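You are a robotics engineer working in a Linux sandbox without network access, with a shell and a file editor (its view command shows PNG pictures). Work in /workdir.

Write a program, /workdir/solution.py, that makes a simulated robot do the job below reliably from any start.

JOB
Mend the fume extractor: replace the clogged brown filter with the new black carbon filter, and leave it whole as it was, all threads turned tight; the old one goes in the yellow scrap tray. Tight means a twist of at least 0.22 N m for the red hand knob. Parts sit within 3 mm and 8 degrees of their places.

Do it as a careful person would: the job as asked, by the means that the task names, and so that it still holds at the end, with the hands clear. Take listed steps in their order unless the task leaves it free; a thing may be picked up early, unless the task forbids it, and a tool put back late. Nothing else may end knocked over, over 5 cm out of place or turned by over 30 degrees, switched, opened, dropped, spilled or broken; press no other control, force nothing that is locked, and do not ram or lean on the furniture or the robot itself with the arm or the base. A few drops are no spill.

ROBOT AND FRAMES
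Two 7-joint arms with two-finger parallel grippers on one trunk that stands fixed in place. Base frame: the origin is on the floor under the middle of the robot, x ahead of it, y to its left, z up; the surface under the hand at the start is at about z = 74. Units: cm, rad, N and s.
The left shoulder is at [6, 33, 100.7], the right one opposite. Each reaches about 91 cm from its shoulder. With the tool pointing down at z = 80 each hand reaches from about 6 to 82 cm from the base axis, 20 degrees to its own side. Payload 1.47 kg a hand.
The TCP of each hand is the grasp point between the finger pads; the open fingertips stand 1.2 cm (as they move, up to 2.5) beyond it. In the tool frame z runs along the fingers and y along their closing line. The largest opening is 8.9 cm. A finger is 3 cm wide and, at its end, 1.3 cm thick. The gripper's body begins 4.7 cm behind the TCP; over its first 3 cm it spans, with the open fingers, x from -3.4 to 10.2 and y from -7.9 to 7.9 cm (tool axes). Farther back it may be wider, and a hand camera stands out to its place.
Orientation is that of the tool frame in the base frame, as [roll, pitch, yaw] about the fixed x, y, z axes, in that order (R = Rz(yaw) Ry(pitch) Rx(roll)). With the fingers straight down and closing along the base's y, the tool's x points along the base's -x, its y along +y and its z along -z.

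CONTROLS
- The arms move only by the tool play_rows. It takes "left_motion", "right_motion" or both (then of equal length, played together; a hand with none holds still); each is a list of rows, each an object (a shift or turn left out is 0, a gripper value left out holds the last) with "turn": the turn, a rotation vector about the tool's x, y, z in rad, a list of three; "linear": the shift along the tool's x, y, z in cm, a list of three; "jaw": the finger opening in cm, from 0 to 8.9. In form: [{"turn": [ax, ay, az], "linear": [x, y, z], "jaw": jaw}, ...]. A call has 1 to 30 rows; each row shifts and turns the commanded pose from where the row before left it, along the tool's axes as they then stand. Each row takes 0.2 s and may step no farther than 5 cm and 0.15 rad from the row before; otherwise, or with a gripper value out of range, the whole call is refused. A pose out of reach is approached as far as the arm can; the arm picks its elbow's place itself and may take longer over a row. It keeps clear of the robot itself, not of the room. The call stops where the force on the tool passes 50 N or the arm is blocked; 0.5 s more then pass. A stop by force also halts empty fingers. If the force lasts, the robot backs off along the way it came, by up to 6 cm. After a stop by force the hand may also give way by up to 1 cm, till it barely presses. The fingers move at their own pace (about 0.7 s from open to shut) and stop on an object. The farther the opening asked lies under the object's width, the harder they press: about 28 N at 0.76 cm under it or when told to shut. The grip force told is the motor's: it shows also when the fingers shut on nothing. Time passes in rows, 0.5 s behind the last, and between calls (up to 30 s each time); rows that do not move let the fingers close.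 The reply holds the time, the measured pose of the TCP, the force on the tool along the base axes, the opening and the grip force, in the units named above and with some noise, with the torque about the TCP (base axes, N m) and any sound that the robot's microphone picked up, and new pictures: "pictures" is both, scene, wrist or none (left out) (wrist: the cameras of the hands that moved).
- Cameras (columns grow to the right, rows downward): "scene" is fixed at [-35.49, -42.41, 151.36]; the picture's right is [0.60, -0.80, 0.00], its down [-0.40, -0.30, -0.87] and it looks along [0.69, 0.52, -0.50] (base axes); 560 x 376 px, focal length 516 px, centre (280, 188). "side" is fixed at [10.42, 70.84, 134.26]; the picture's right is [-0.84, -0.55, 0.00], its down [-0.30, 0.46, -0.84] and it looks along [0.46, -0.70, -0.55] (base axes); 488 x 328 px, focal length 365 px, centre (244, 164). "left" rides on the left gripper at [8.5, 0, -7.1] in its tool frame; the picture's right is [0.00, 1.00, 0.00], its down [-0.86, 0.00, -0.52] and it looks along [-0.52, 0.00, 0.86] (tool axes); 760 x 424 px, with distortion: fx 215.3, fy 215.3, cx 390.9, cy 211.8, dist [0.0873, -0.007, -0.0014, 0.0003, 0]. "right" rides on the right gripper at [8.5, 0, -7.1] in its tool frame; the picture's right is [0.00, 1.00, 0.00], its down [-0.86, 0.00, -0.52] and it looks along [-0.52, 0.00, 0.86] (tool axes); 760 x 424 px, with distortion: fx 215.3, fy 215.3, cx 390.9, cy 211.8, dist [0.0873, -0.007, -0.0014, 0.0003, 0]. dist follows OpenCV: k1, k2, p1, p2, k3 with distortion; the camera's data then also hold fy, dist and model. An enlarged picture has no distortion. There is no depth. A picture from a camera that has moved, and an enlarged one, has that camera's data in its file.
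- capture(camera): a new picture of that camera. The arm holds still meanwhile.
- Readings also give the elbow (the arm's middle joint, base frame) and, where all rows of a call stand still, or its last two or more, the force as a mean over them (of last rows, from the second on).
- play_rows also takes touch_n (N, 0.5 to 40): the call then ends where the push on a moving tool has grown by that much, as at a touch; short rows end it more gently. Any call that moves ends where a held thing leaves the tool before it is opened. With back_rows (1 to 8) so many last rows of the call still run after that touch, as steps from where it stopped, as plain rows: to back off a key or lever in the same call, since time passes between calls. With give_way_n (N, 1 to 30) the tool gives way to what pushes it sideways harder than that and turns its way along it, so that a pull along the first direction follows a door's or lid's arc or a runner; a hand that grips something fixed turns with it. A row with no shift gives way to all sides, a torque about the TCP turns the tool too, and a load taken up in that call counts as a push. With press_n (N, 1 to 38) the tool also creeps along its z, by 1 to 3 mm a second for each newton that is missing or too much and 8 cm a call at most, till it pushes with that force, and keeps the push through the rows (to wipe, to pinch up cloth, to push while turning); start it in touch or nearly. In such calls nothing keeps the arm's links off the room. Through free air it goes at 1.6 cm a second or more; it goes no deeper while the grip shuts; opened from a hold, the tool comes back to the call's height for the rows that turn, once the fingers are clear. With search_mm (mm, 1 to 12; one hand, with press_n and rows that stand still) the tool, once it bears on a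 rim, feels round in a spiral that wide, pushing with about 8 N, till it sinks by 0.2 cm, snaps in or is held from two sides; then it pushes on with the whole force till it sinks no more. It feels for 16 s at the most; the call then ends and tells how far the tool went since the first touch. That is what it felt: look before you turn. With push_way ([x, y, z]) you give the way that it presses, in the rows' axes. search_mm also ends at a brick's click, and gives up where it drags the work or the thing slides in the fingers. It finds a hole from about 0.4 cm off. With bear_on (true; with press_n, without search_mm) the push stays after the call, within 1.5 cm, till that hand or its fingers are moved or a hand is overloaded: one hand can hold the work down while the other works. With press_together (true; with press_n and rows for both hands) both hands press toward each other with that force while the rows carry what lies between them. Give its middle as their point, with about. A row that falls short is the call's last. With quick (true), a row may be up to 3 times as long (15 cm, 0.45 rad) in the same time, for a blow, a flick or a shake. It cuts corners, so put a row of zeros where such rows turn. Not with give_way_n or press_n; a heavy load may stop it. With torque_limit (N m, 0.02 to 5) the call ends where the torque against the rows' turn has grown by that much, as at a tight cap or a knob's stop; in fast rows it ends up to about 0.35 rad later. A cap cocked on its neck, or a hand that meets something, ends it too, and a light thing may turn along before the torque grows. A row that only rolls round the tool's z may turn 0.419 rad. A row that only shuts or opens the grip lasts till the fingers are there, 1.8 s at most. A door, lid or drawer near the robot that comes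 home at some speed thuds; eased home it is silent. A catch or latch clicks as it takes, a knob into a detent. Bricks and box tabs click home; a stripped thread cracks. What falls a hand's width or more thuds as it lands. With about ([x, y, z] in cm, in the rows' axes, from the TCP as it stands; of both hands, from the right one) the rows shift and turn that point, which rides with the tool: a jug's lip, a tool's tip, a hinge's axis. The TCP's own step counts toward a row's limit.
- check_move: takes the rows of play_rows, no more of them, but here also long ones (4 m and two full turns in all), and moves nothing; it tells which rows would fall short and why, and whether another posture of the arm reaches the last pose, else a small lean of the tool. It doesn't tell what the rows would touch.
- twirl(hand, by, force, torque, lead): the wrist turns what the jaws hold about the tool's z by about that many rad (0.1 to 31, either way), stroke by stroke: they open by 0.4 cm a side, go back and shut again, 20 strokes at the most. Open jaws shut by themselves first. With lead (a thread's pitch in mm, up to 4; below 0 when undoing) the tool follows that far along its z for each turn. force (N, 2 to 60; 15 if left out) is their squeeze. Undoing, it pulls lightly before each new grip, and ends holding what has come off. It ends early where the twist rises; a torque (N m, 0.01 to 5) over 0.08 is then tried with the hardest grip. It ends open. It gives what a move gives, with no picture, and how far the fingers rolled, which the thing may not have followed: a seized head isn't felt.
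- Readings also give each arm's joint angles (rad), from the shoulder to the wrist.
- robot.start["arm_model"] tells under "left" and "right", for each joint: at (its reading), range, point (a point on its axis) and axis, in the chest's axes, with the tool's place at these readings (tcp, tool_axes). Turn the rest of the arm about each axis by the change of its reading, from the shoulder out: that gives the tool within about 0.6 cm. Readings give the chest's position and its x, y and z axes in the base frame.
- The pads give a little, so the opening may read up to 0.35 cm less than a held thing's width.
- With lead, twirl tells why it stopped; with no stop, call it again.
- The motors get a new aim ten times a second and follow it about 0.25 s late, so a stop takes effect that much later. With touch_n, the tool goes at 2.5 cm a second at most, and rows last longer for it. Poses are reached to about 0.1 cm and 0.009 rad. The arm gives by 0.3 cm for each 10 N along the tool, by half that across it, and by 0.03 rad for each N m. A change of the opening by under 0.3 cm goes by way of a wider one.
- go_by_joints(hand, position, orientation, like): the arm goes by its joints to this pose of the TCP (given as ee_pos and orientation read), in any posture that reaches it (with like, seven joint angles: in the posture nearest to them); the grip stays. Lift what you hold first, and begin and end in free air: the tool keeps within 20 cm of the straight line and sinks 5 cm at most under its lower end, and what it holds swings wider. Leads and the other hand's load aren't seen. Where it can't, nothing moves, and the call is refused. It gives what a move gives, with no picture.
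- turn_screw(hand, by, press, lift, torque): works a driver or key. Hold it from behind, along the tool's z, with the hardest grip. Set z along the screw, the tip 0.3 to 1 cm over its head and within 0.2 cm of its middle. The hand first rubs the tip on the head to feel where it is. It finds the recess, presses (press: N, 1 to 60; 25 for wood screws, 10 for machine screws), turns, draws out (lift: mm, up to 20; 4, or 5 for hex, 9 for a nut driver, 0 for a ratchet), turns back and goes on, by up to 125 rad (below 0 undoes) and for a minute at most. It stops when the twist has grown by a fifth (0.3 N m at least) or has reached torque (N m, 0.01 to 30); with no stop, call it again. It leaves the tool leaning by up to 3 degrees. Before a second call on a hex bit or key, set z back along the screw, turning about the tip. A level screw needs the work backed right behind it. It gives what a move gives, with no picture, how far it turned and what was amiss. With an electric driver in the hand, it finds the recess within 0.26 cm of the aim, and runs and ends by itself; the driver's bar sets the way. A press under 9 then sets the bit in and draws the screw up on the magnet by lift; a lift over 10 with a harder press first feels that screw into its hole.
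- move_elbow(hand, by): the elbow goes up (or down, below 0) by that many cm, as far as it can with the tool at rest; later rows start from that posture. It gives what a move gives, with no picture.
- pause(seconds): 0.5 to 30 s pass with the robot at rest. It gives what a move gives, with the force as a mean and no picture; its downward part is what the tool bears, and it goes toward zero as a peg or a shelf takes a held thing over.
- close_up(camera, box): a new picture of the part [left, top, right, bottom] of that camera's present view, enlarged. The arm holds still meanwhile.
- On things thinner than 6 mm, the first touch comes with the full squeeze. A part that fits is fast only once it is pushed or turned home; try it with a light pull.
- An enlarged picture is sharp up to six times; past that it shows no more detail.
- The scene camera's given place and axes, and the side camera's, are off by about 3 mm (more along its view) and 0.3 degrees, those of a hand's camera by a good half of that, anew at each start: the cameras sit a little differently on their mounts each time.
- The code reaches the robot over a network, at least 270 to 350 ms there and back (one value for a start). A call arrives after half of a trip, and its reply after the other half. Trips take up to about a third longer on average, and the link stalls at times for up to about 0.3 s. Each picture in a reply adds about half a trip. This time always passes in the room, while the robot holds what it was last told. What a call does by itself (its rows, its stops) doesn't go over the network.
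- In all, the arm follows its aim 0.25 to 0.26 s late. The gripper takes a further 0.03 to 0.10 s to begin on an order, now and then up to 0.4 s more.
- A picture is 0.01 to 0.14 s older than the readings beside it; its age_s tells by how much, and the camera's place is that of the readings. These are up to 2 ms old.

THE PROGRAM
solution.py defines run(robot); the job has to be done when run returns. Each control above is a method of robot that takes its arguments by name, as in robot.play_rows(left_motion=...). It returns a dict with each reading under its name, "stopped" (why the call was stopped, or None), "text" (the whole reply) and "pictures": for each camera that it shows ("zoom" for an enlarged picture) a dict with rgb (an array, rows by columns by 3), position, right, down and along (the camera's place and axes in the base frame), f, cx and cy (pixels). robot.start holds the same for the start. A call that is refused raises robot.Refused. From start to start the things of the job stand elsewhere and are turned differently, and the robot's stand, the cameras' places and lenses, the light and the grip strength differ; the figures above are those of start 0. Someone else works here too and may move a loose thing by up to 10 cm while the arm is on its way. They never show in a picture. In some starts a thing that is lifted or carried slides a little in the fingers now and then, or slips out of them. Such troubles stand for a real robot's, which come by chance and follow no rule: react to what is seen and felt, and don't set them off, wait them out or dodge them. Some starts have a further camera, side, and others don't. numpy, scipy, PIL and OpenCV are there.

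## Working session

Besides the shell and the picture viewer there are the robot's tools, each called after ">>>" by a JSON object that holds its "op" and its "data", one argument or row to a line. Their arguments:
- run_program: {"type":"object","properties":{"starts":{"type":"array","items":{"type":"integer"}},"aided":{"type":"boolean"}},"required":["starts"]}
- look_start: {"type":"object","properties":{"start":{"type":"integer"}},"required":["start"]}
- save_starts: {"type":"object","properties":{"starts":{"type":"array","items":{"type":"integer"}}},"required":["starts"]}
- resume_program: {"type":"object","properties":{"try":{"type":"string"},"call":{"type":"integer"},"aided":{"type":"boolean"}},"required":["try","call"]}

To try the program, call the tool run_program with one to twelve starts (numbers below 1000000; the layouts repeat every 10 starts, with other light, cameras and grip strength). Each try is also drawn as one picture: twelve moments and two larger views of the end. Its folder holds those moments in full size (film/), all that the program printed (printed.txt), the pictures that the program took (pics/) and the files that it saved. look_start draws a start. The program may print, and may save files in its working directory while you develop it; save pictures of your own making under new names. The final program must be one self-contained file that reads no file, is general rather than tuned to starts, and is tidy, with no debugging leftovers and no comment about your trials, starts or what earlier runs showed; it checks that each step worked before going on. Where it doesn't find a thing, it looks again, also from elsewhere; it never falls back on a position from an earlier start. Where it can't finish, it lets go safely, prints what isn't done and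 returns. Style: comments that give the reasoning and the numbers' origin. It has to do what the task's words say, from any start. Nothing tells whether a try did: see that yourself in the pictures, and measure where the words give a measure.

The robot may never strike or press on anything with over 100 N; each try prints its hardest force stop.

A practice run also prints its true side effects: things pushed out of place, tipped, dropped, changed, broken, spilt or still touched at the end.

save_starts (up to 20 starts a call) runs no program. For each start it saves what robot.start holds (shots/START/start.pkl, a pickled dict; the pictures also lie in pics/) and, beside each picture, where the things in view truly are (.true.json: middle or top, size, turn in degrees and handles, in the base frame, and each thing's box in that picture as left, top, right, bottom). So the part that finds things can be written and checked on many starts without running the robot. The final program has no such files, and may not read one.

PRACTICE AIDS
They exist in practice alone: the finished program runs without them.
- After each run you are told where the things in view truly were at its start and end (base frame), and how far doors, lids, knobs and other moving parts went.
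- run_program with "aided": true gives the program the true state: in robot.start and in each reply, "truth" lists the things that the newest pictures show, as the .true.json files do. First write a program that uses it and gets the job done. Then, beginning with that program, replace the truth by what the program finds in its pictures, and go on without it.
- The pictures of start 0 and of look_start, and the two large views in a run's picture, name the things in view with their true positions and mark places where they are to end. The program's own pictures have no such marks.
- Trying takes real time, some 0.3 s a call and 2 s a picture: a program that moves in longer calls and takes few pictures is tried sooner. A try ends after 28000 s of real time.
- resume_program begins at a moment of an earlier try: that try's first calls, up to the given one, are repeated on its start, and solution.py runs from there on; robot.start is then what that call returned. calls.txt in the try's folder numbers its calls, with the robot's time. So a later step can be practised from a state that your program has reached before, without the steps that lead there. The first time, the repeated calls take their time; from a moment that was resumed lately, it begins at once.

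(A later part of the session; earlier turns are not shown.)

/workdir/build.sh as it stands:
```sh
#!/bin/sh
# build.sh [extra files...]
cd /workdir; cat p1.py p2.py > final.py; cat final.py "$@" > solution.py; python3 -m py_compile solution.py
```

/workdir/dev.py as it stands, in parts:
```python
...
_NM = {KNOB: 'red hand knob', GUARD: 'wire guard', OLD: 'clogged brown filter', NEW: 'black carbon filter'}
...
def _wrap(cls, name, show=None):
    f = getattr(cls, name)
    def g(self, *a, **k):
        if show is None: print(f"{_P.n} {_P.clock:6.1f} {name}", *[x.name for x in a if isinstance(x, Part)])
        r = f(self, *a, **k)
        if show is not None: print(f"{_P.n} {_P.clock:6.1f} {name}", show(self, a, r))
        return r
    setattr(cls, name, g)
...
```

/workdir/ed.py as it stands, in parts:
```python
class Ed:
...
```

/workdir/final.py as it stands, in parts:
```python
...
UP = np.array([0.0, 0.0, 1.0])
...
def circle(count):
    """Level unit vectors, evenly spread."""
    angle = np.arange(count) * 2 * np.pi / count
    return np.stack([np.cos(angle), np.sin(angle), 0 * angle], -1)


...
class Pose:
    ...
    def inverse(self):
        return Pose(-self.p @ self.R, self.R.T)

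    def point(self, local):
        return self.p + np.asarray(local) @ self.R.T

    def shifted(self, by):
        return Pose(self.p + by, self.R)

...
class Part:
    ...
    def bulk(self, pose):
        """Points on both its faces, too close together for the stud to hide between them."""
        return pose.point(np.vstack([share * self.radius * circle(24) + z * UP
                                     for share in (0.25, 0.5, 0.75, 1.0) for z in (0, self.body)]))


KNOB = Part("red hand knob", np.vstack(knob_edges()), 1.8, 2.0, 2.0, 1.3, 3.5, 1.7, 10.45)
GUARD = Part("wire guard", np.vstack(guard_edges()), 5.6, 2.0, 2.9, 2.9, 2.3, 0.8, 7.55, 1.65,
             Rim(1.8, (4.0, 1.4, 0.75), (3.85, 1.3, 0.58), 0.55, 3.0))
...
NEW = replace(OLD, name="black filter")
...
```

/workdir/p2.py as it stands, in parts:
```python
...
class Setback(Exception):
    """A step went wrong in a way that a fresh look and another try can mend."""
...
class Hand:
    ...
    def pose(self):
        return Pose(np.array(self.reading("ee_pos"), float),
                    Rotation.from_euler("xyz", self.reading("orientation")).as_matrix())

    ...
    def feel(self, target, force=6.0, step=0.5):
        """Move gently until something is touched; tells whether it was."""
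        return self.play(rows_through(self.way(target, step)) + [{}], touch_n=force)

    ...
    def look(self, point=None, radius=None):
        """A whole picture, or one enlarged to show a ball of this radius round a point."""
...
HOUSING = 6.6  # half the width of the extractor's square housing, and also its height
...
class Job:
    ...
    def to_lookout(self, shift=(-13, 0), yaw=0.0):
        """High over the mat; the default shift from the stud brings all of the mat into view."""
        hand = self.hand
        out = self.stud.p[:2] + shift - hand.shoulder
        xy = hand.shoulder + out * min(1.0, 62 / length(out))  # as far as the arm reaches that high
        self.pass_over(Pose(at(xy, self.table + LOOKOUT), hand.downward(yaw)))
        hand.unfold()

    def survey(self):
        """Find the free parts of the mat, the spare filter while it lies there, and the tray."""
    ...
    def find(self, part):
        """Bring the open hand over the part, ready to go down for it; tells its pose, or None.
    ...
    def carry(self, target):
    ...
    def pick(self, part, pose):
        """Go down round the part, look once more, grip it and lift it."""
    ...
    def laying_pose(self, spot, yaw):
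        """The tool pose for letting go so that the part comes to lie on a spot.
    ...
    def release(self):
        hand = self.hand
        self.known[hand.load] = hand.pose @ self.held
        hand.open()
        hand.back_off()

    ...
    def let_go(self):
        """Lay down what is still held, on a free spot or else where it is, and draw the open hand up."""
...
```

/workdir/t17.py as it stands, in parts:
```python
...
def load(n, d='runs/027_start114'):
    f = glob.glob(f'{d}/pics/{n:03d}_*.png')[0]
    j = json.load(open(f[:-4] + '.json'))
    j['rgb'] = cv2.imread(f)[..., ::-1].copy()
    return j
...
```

View /workdir/m.png

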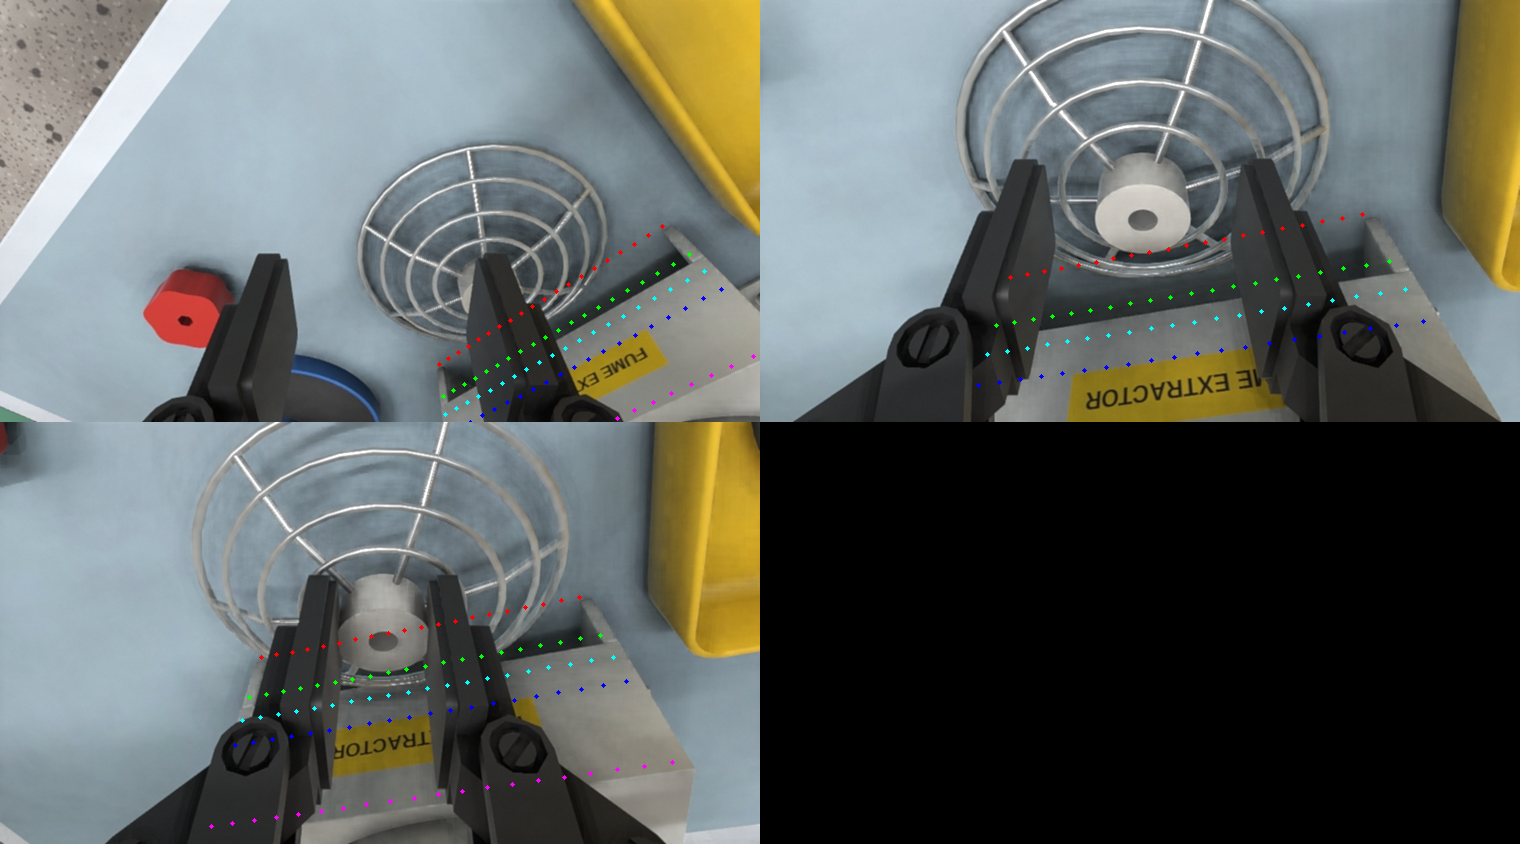

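```bash
cd /workdir && cat ed.py && cat ex4.py && python3 - <<'EOF'
from ed import Ed
e = Ed('p2.py')
e('''HOUSING = 6.6  # half the width of the extractor's square housing, and also its height
''', '''HOUSING = 6.6  # half the width of the extractor's square housing, and also its height
SKIRT = 2.4  # its front wall ends this far over the table, so that a flat part can slide under it
''')
e('''            self.held = hand.pose.inverse() @ pose.shifted(moved)
        # Straight up''', '''            self.held = hand.pose.inverse() @ pose.shifted(moved)
            self.draw_out()
        # Straight up''')
e('''    def unscrew(self):
''', '''    def draw_out(self):
        """If the gripped part reaches under the housing or touches it, slide it 0.6 clear before it is lifted."""
        hand = self.hand
        points = self.stud.inverse().point(hand.load.bulk(hand.pose @ self.held))
        under = points[(np.abs(points[:, :2]).max(1) < HOUSING + 0.3) & (points[:, 2] < SKIRT)]
        if len(under) > 0:
            out = max(circle(4), key=lambda side: side @ points.mean(0))
            shift = self.stud.R @ out * (HOUSING + 0.6 - (under @ out).min())
            if hand.feel(hand.pose.shifted(shift + 0.2 * UP), 10.0):
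                raise Setback(f"the {hand.load.name} does not come out from under the housing")

    def unscrew(self):
''')
EOF
grep -n "draw_out\|SKIRT" p2.py
```

```text
class Ed:
    def __init__(s,f): s.f=f; s.s=open(f).read()
    def __call__(s,a,b):
        assert s.s.count(a)==1,(s.s.count(a),a)
        s.s=s.s.replace(a,b); open(s.f,'w').write(s.s)
    def between(s,a,b,new):
        assert s.s.count(a)==1,(s.s.count(a),a)
        i=s.s.index(a); j=s.s.index(b,i); s.s=s.s[:i]+new+s.s[j:]; open(s.f,'w').write(s.s)


def _experiment(P):
    seed = int(abs(P.start['left_ee_pos'][0] * 1000 + P.start['right_ee_pos'][1] * 100)) + _SEED; rng = np.random.default_rng(seed)
    job = Job(P); st = dict(d=None); res = []
    follow = Hand.follow
    def follow2(hand, poses):
        part = hand.load
        if part is not None and st['d'] is not None:
            d = np.array([length(((p @ job.held).p - job.stud.p)[:2]) for p in poses]) - st['d']
            k = np.nonzero(d[:-1] * d[1:] < 0)[0]
            if len(k):
                i = int(k[0]); rows = rows_through(poses)[:i + 2] + [{}]; rows[max(i - 1, 0)]['jaw'] = part.width + 0.8
                line = f"{part.name[:5]} {'out' if d[-1] > d[0] else 'in'} d {st['d']:.1f} h {(poses[i] @ job.held).p[2] - job.table:.1f} tl {np.degrees((poses[i] @ job.held).tilt):.0f} dir {np.degrees(np.arctan2(*(poses[i].p - job.stud.p)[1::-1])):.0f}"
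                st['d'] = None; hand.load = None
                hand.play(rows); hand.play([{}] * 10); job.let_go(); job.to_lookout(); hand.look()
                t = P.T[_NM[part]]; st['c0'] = P.clock
                line += f" n{P.n} -> {np.round(np.array(t['centre']) - job.stud.p, 0)} tilt {t['tilt']}"
                print('DROP', line); res.append(line)
                raise Setback('staged')
        follow(hand, poses)
    Hand.follow = follow2
    def go(part, put, ok):
        st['d'] = rng.uniform(1.5, 10); n = len(res)
        job.bring(part, put, ok)
        if len(res) > n: res[-1] += f" ok {P.clock - st['c0']:.0f}s"
    try:
        for name, step in job.steps()[:3]: step()
        for k in range(_NG):
            go(GUARD, job.park, job.is_parked); go(GUARD, job.fit, job.is_seated)
        go(GUARD, job.park, job.is_parked)
        go(OLD, job.scrap, job.is_scrapped)
        for k in range(_NF):
            go(NEW, job.fit, job.is_seated); go(NEW, job.park, job.is_parked)
    finally:
        open('res.txt', 'w').write('\n'.join(res) + '\n')
_SEED, _NG, _NF = 1, 2, 3
215:SKIRT = 2.4  # its front wall ends this far over the table, so that a flat part can slide under it
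705:            self.draw_out()
711:    def draw_out(self):
715:        under = points[(np.abs(points[:, :2]).max(1) < HOUSING + 0.3) & (points[:, 2] < SKIRT)]
```

```bash
cd /workdir && python3 - <<'EOF'
from ed import Ed
e = Ed('p2.py')
e('''            if hand.feel(hand.pose.shifted(shift + 0.2 * UP), 10.0):
                raise Setback(f"the {hand.load.name} does not come out from under the housing")
''', '''            if hand.feel(hand.pose.shifted(shift + 0.2 * UP), 10.0):
                self.release()
                raise Setback("a part does not come out from under the housing")
''')
EOF
cat > ex7.py <<'EOF'


def _experiment(P):
    seed = int(abs(P.start['left_ee_pos'][0] * 1000 + P.start['right_ee_pos'][1] * 100)); rng = np.random.default_rng(seed)
    job = Job(P)
    _wrap(Job, 'draw_out', lambda s, a, r: str(np.round(s.stud.inverse().point((s.hand.pose @ s.held).p), 2)))
    def shove(part, depth):
        hand = job.hand
        job.let_go(); job.survey()
        pose = job.find(part); job.pick(part, pose)
        y = rng.uniform(-1, 0.3) if part is not KNOB else rng.uniform(-3, 2)
        start = job.stud.point([-(HOUSING + part.radius + 1.5), y, 0])
        tool = job.laying_pose(start, -0.3)
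        job.carry(tool); hand.feel(tool.shifted(UP * 0.1), 3.0)
        t = hand.feel(tool.shifted(UP * 0.1 + job.stud.R[:, 0] * (1.5 + depth)), 4.0)
        job.release(); job.let_go(); job.to_lookout(); hand.look()
        c = np.array(P.T[_NM[part]]['centre']) - job.stud.p
        print(f"! SHOVE {part.name} n{P.n} under by {c[0] + HOUSING + part.radius:.1f} y {c[1]:.1f} touched {t}")
    steps = job.steps()
    for name, step in steps[:2]: step()
    for name, step in steps[2:5]: step()
    shove(NEW, rng.uniform(0.3, 3)); steps[5][1]()
    shove(GUARD, rng.uniform(0.3, 3)); steps[6][1]()
    shove(KNOB, rng.uniform(-0.8, 0.3)); steps[7][1]()
    steps[8][1]()
    print('Done')
EOF
./build.sh dev.py ex7.py
```

```text
(no output)
```

>>> {"op": "run_program", "data": {
  "starts": [114,112,118,121],
  "aided": true
}}

```text
start 114: the program ran to its end; ended at 482 s after 180 calls; force stops 0; side effects: none; picture: runs/029_start114/film.png
truly, at the start (base frame, cm): black carbon filter middle [55.6, -19.8, 75.3], turned 151.0 degrees; wire guard middle [65.5, -4.0, 83.0], turned -90.0 degrees; red hand knob middle [65.5, -4.0, 85.5], turned -90.0 degrees; clogged brown filter middle [65.5, -4.0, 81.9], turned -90.0 degrees; fume scrap top [51.5, 12.5, 74.4], turned -90.0 degrees; yellow scrap tray middle [51.5, 12.5, 75.5], turned -90.0 degrees; brown probe block middle [44.7, -35.5, 75.2], turned -84.0 degrees
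truly, at the end (base frame, cm): black carbon filter middle [65.5, -4.1, 81.9], turned 167.0 degrees; wire guard middle [47.8, -4.3, 75.4], turned -89.0 degrees; red hand knob middle [46.6, -14.9, 75.0], turned -90.0 degrees; clogged brown filter middle [51.7, 12.6, 75.7], turned -87.0 degrees; fume scrap top [51.5, 12.5, 74.4], turned -90.0 degrees; yellow scrap tray middle [51.5, 12.5, 75.5], turned -90.0 degrees; brown probe block middle [44.7, -35.5, 75.2], turned -84.0 degrees; brown probe block middle [44.7, -40.3, 75.2], turned -90.0 degrees; white end stop middle [63.0, -38.0, 75.6], turned -90.0 degrees; leaflet middle [86.6, -7.7, 87.3], turned -101.0 degrees; brown probe block middle [44.7, -45.1, 75.2], turned -83.0 degrees; clear press plate middle [53.5, -45.0, 75.6], turned -90.0 degrees; white end stop middle [71.2, -39.0, 75.6], turned 90.0 degrees
! SHOVE black filter n128 under by -0.3 y 0.2 touched True
EXC Setback('the wire guard slipped out of the fingers')

start 112: the program ran to its end; ended at 896 s after 341 calls; force stops 0; side effects: none; picture: runs/029_start112/film.png
truly, at the start (base frame, cm): black carbon filter middle [43.8, -11.2, 75.3], turned 147.0 degrees; wire guard middle [60.5, 6.0, 83.0], turned -90.0 degrees; red hand knob middle [60.5, 6.0, 85.5], turned -90.0 degrees; clogged brown filter middle [60.5, 6.0, 81.9], turned -90.0 degrees; fume scrap top [46.5, 22.5, 74.4], turned -90.0 degrees; brown probe block middle [39.7, -25.5, 75.2], turned -84.0 degrees; yellow scrap tray middle [46.5, 22.5, 75.5], turned -90.0 degrees; brown probe block middle [39.7, -30.3, 75.2], turned -90.0 degrees; brown probe block middle [39.7, -35.1, 75.2], turned -83.0 degrees; clear press plate middle [48.5, -35.0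, 75.6], turned -90.0 degrees; white end stop middle [58.0, -28.0, 75.6], turned -90.0 degrees
truly, at the end (base frame, cm): black carbon filter middle [60.6, 6.0, 81.9], turned 135.0 degrees; wire guard middle [60.5, 5.9, 83.0], turned -88.0 degrees; red hand knob middle [60.5, 6.0, 85.4], turned 58.0 degrees; clogged brown filter middle [46.6, 22.7, 75.7], turned -92.0 degrees; fume scrap top [46.5, 22.5, 74.4], turned -90.0 degrees; yellow scrap tray middle [46.5, 22.5, 75.5], turned -90.0 degrees; brown probe block middle [39.7, -44.7, 75.2], turned -89.0 degrees; brown probe block middle [39.7, -49.5, 75.2], turned -92.0 degrees; brown probe block middle [39.7, -39.9, 75.2], turned -96.0 degrees; brown probe block middle [39.7, -35.1, 75.2], turned -83.0 degrees; brown probe block middle [39.7, -30.3, 75.2], turned -90.0 degrees; clear press plate middle [48.5, -35.0, 75.6], turned -90.0 degrees; sample strip middle [48.5, -56.5, 75.5], turned -90.0 degrees; brown probe block middle [39.7, -25.5, 75.2], turned -84.0 degrees; leaflet middle [85.6, 4.2, 87.3], turned -81.0 degrees
! SHOVE black filter n159 under by -0.1 y -0.1 touched True
! SHOVE wire guard n222 under by 0.6 y -0.4 touched False
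! SHOVE red hand knob n281 under by -0.0 y -1.7 touched False
Done

start 118: the program ran to its end; ended at 878 s after 317 calls; force stops 0; side effects: none; picture: runs/029_start118/film.png
truly, at the start (base frame, cm): black carbon filter middle [43.0, -20.6, 75.3], turned 82.0 degrees; wire guard middle [60.5, -9.0, 83.0], turned -90.0 degrees; red hand knob middle [60.5, -9.0, 85.5], turned -90.0 degrees; clogged brown filter middle [60.5, -9.0, 81.9], turned -90.0 degrees; fume scrap top [46.5, 7.5, 74.4], turned -90.0 degrees; brown probe block middle [39.7, -40.5, 75.2], turned -84.0 degrees; brown probe block middle [39.7, -45.3, 75.2], turned -90.0 degrees; brown probe block middle [39.7, -50.1, 75.2], turned -83.0 degrees; yellow scrap tray middle [46.5, 7.5, 75.5], turned -90.0 degrees; clear press plate middle [48.5, -50.0, 75.6], turned -90.0 degrees; white end stop middle [58.0, -43.0, 75.6], turned -90.0 degrees; brown probe block middle [39.7, -54.9, 75.2], turned -96.0 degrees
truly, at the end (base frame, cm): black carbon filter middle [60.5, -9.0, 81.9], turned 70.0 degrees; wire guard middle [60.6, -9.0, 83.0], turned -90.0 degrees; red hand knob middle [60.5, -9.0, 85.4], turned -140.0 degrees; clogged brown filter middle [46.4, 7.7, 75.7], turned -88.0 degrees; fume scrap top [46.5, 7.5, 74.4], turned -90.0 degrees; yellow scrap tray middle [46.5, 7.5, 75.5], turned -90.0 degrees; leaflet middle [79.8, -17.8, 87.3], turned -89.0 degrees; brown probe block middle [39.7, -40.5, 75.2], turned -84.0 degrees
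! SHOVE black filter n135 under by -0.7 y 0.4 touched True
! SHOVE wire guard n198 under by 2.6 y 0.0 touched False
! SHOVE red hand knob n257 under by -0.0 y -1.5 touched False
Done

start 121: the program ran to its end; ended at 780 s after 281 calls; force stops 0; side effects: none; picture: runs/029_start121/film.png
truly, at the start (base frame, cm): black carbon filter middle [42.2, -21.0, 75.3], turned 21.0 degrees; wire guard middle [55.5, -4.0, 83.0], turned -90.0 degrees; red hand knob middle [55.5, -4.0, 85.5], turned -90.0 degrees; clogged brown filter middle [55.5, -4.0, 81.9], turned -90.0 degrees; fume scrap top [41.5, 12.5, 74.4], turned -90.0 degrees; yellow scrap tray middle [41.5, 12.5, 75.5], turned -90.0 degrees; brown probe block middle [34.7, -35.5, 75.2], turned -84.0 degrees; brown probe block middle [34.7, -40.3, 75.2], turned -90.0 degrees; white end stop middle [53.0, -38.0, 75.6], turned -90.0 degrees; brown probe block middle [34.7, -45.1, 75.2], turned -83.0 degrees; clear press plate middle [43.5, -45.0, 75.6], turned -90.0 degrees
truly, at the end (base frame, cm): black carbon filter middle [55.6, -4.0, 81.9], turned 33.0 degrees; wire guard middle [55.4, -3.9, 83.0], turned -90.0 degrees; red hand knob middle [55.5, -4.0, 85.4], turned -145.0 degrees; clogged brown filter middle [41.7, 12.5, 75.7], turned -88.0 degrees; fume scrap top [41.5, 12.5, 74.4], turned -90.0 degrees; yellow scrap tray middle [41.5, 12.5, 75.5], turned -90.0 degrees; leaflet middle [79.0, -10.9, 87.3], turned -96.0 degrees; brown probe block middle [34.7, -35.5, 75.2], turned -84.0 degrees
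! SHOVE black filter n130 under by -0.8 y 0.3 touched True
! SHOVE wire guard n185 under by 0.6 y 0.4 touched False
! SHOVE red hand knob n239 under by -0.6 y 0.6 touched False
Done
```

```bash
cd /workdir && for s in 112 118 121; do echo == $s; grep -n "SHOVE\|draw_out\|Trying" runs/029_start$s/trace.txt | cut -c1-150; done; sed -n '/SHOVE wire/,/tighten\|SHOVE red/p' runs/029_start118/trace.txt | cut -c1-200 | head -30; cp p1.py p1_v8.py; cp p2.py p2_v8.py; ./build.sh; cmp solution.py final.py; awk 'length>120' solution.py; diff <(cat p1_v7.py p2_v7.py) solution.py
```

```text
== 112
36:76  295.6 draw_out [0.04 0.01 7.5 ]
38:Trying again: the wire guard slipped out of the fingers.
49:90  317.6 draw_out [ 0.02 -0.01  7.5 ]
66:111  352.6 draw_out [-0.07 -0.03  6.67]
88:147  416.4 draw_out [-13.7  -21.09   0.04]
94:! SHOVE black filter n159 under by -0.1 y -0.1 touched True
105:174  460.0 draw_out [-12.6    0.13   1.68]
123:210  512.5 draw_out [-17.8    0.24  -0.07]
127:! SHOVE wire guard n222 under by 0.6 y -0.4 touched False
137:239  555.3 draw_out [-12.83  -0.24   0.24]
152:269  602.8 draw_out [-2.660e+00 -1.348e+01 -1.000e-02]
156:! SHOVE red hand knob n281 under by -0.0 y -1.7 touched False
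166:Trying again: the red hand knob is no longer where it was seen.
175:311  679.7 draw_out [-9.02 -1.54  0.26]
== 118
37:76  303.2 draw_out [0.01 0.   7.57]
54:98  339.3 draw_out [-0.1   0.05  6.71]
70:123  380.5 draw_out [-17.36 -11.81   0.09]
76:! SHOVE black filter n135 under by -0.7 y 0.4 touched True
87:152  430.2 draw_out [-13.24   0.2    1.58]
108:186  481.6 draw_out [-19.27   0.94   0.  ]
112:! SHOVE wire guard n198 under by 2.6 y 0.0 touched False
122:214  525.6 draw_out [-12.78  -0.14   0.2 ]
137:244  576.8 draw_out [ -2.58 -13.63   0.04]
141:! SHOVE red hand knob n257 under by -0.0 y -1.5 touched False
150:Trying again: the red hand knob is no longer where it was seen.
159:292  683.7 draw_out [-8.95 -1.63  0.14]
== 121
36:71  292.1 draw_out [0.02 0.   7.51]
53:93  328.6 draw_out [-0.06  0.01  6.63]
69:117  370.3 draw_out [-13.07 -17.25   0.04]
76:! SHOVE black filter n130 under by -0.8 y 0.3 touched True
87:144  412.9 draw_out [-13.42   0.1    1.98]
102:173  457.9 draw_out [-16.91  -0.78  -0.1 ]
106:! SHOVE wire guard n185 under by 0.6 y 0.4 touched False
116:199  496.4 draw_out [-12.83   0.21   0.12]
131:227  541.6 draw_out [ 0.74 13.65 -0.04]
135:! SHOVE red hand knob n239 under by -0.6 y 0.6 touched False
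145:252  583.6 draw_out [-8.94  0.41 -0.03]
! SHOVE wire guard n198 under by 2.6 y 0.0 touched False
198  501.1 bring wire guard
198  501.1 let_go
200  502.9 survey tray [46.38  7.62 73.99] 0 [46.5, 7.5, 75.5]
202  505.2 see wire guard [50.88 -9.01 75.38] tilt 0.0 spin -12  TRUE [50.9, -9.0, 75.4] 0 -72.0
203  505.2 grasp [50.9 -9.  78.5] tool tilt 0 toward -180 cam 180 clear 1.4
206  513.1 see wire guard [50.91 -9.02 75.39] tilt 0.0 spin -12  TRUE [50.9, -9.0, 75.4] 0 -72.0
206  513.1 pick wire guard
207  513.1 grasp [50.9 -9.  78.5] tool tilt 0 toward -180 cam 180 clear 1.4
   213  523.2 play_ [50.92, -9.02, 78.54] F [0.2, 0.7, 0.7] gap 2.28 j [0.1, 0.4, 0.4, 2.1, -0.3, 0.7, -2.4] 
214  525.6 draw_out [-12.78  -0.14   0.2 ]
216  527.1 check_grip held [ 0.08 -0.    4.55] [47.53 -8.94 77.82] tilt 0.0 spin -12  TRUE [47.6, -8.9, 77.7] 0 -72.0
216  527.1 fit
220  533.3 check_grip held [-0.03  0.01  4.57] [60.77 -9.03 87.69] tilt 0.0 spin -30  TRUE [60.8, -9.0, 87.7] 0 -90.0
223  538.0 check_grip held [-0.04  0.01  4.58] [60.46 -9.13 85.85] tilt 0.0 spin -30  TRUE [60.4, -9.1, 85.8] 1 -90.0
   225  543.0 play_ [60.52, -9.01, 86.05] F [-0.3, 0.5, -1.1] gap 4.8 j [0.0, 0.6, 0.5, 1.6, -0.3, 1.0, -2.2] 
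227  544.6 see wire guard [60.55 -8.98 83.01] tilt 0.0 spin -30  TRUE [60.6, -9.0, 83.0] 0 -90.0
227  544.6 let_go
230  548.8 survey tray [46.38  7.61 73.99] 0 [46.5, 7.5, 75.5]
232  551.7 see red hand knob [ 57.64 -22.6   75.05] tilt 0.0 spin 150  TRUE [57.7, -22.6, 75.0] 0 31.0
233  551.7 grasp [ 57.6 -22.6  76.9] tool tilt 0 toward -180 cam -60 clear 1.1
236  565.5 see red hand knob [ 57.7  -22.62  75.03] tilt 0.0 spin 151  TRUE [57.7, -22.6, 75.0] 0 31.0
236  565.5 pick red hand knob
237  565.5 grasp [ 57.7 -22.6  76.9] tool tilt 0 toward -180 cam -75 clear 1.4
   244  576.8 play_ [57.72, -22.57, 76.92] F [1.0, 0.3, 0.7] gap 3.48 j [0.2, 0.5, -0.0, 2.0, -0.0, 0.6, 1.5] 
244  576.8 draw_out [ -2.58 -13.63   0.04]
246  578.2 check_grip held [-0.01  0.    2.88] [ 57.71 -22.58  77.05] tilt 0.8 spin 150  TRUE [57.7, -22.6, 77.0] 1 30.0
   252  593.5 play_ [52.11, -10.42, 77.09] F [-0.7, 0.3, -0.5] gap 4.81 j [-0.1, 0.6, 0.6, 2.0, -0.5, 0.7, -2.4] 
253  595.2 let_go
! SHOVE red hand knob n257 under by -0.0 y -1.5 touched False
720a721
> SKIRT = 2.4  # its front wall ends this far over the table, so that a flat part can slide under it
1209a1211
>             self.draw_out()
1213a1216,1227
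> 
>     def draw_out(self):
>         """If the gripped part reaches under the housing or touches it, slide it 0.6 clear before it is lifted."""
>         hand = self.hand
>         points = self.stud.inverse().point(hand.load.bulk(hand.pose @ self.held))
>         under = points[(np.abs(points[:, :2]).max(1) < HOUSING + 0.3) & (points[:, 2] < SKIRT)]
>         if len(under) > 0:
>             out = max(circle(4), key=lambda side: side @ points.mean(0))
>             shift = self.stud.R @ out * (HOUSING + 0.6 - (under @ out).min())
>             if hand.feel(hand.pose.shifted(shift + 0.2 * UP), 10.0):
>                 self.release()
>                 raise Setback("a part does not come out from under the housing")
```

```bash
cd /workdir && sed -n 141,162p runs/029_start118/trace.txt | cut -c1-210; sed -n 156,178p runs/029_start112/trace.txt | cut -c1-210
```

```text
! SHOVE red hand knob n257 under by -0.0 y -1.5 touched False
257  600.3 bring red hand knob
257  600.3 let_go
259  602.0 survey tray [46.51  7.61 73.99] 0 [46.5, 7.5, 75.5]
261  604.3 see red hand knob [ 52.06 -10.45  75.02] tilt 0.0 spin 45  TRUE [52.1, -10.5, 75.0] 0 -75.0
262  604.3 grasp [ 50.8 -10.5  77. ] tool tilt 54 toward -180 cam 0 clear 0.2
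265  617.9 see red hand knob [ 52.08 -10.46  75.04] tilt 0.0 spin 45  TRUE [52.1, -10.5, 75.0] 0 -75.0
265  617.9 pick red hand knob
266  617.9 grasp [ 51.6 -10.5  77.2] tool tilt 17 toward -180 cam 0 clear -0.0
Trying again: the red hand knob is no longer where it was seen.
272  633.5 let_go
276  643.3 survey tray [46.38  7.62 73.99] 0 [46.5, 7.5, 75.5]
278  645.9 see red hand knob [ 52.06 -10.46  75.03] tilt 0.0 spin 45  TRUE [52.1, -10.5, 75.0] 0 -75.0
279  645.9 grasp [ 50.8 -10.5  77. ] tool tilt 54 toward -180 cam 0 clear 0.2
282  659.3 see red hand knob [ 52.09 -10.47  75.04] tilt 0.0 spin 46  TRUE [52.1, -10.5, 75.0] 0 -75.0
282  659.3 pick red hand knob
283  659.3 grasp [ 51.6 -10.5  77.2] tool tilt 17 toward -180 cam 180 clear 0.0
   291  682.2 play_ [51.59, -10.42, 77.05] F [-0.1, -0.2, -0.1] gap 3.49 j [0.1, 0.4, 0.4, 2.3, -0.9, 0.3, -1.9] 
292  683.7 draw_out [-8.95 -1.63  0.14]
294  685.2 check_grip held [0.42 0.04 3.05] [ 51.46 -10.51  77.16] tilt 0.0 spin 45  TRUE [51.5, -10.5, 77.1] 1 -75.0
294  685.2 fit
298  693.2 check_grip held [0.39 0.03 3.07] [60.67 -9.   87.53] tilt 0.0 spin 28  TRUE [60.6, -9.0, 87.5] 0 -91.0
! SHOVE red hand knob n281 under by -0.0 y -1.7 touched False
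281  623.5 bring red hand knob
281  623.5 let_go
283  625.5 survey tray [46.5  22.71 73.98] 90 [46.5, 22.5, 75.5]
285  628.0 see red hand knob [52.12  4.33 74.97] tilt 0.0 spin -45  TRUE [52.1, 4.3, 75.0] 0 75.0
286  628.0 grasp [51.6  4.3 77.1] tool tilt 17 toward 180 cam -0 clear -0.1
289  640.5 scan red hand knob 
289  640.5 see red hand knob [52.11  4.34 74.95] tilt 0.0 spin -45  TRUE [52.1, 4.3, 75.0] 0 75.0
289  640.5 pick red hand knob
290  640.5 grasp [51.6  4.3 77.1] tool tilt 17 toward 180 cam -0 clear -0.1
Trying again: the red hand knob is no longer where it was seen.
293  646.3 let_go
297  656.3 survey tray [46.5  22.71 73.98] 90 [46.5, 22.5, 75.5]
299  658.8 see red hand knob [52.14  4.34 75.  ] tilt 0.0 spin -45  TRUE [52.1, 4.3, 75.0] 0 75.0
300  658.8 grasp [51.7  4.3 77.1] tool tilt 17 toward -180 cam 180 clear 0.0
303  667.9 see red hand knob [52.14  4.3  74.96] tilt 0.0 spin -44  TRUE [52.1, 4.3, 75.0] 0 75.0
303  667.9 pick red hand knob
304  667.9 grasp [51.7  4.3 77.1] tool tilt 17 toward -180 cam 180 clear 0.0
   310  678.2 play_ [51.6, 4.27, 77.06] F [0.0, 0.1, -0.4] gap 3.5 j [0.4, 0.4, 0.2, 2.2, -0.7, 0.4, -2.0] 
311  679.7 draw_out [-9.02 -1.54  0.26]
313  681.2 check_grip held [ 0.37 -0.03  3.09] [51.54  4.25 77.22] tilt 0.0 spin -44  TRUE [51.5, 4.3, 77.2] 0 75.0
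313  681.2 fit
317  688.9 check_grip held [ 0.32 -0.03  3.15] [60.58  6.08 87.45] tilt 0.0 spin -28  TRUE [60.5, 6.1, 87.5] 0 93.0
```

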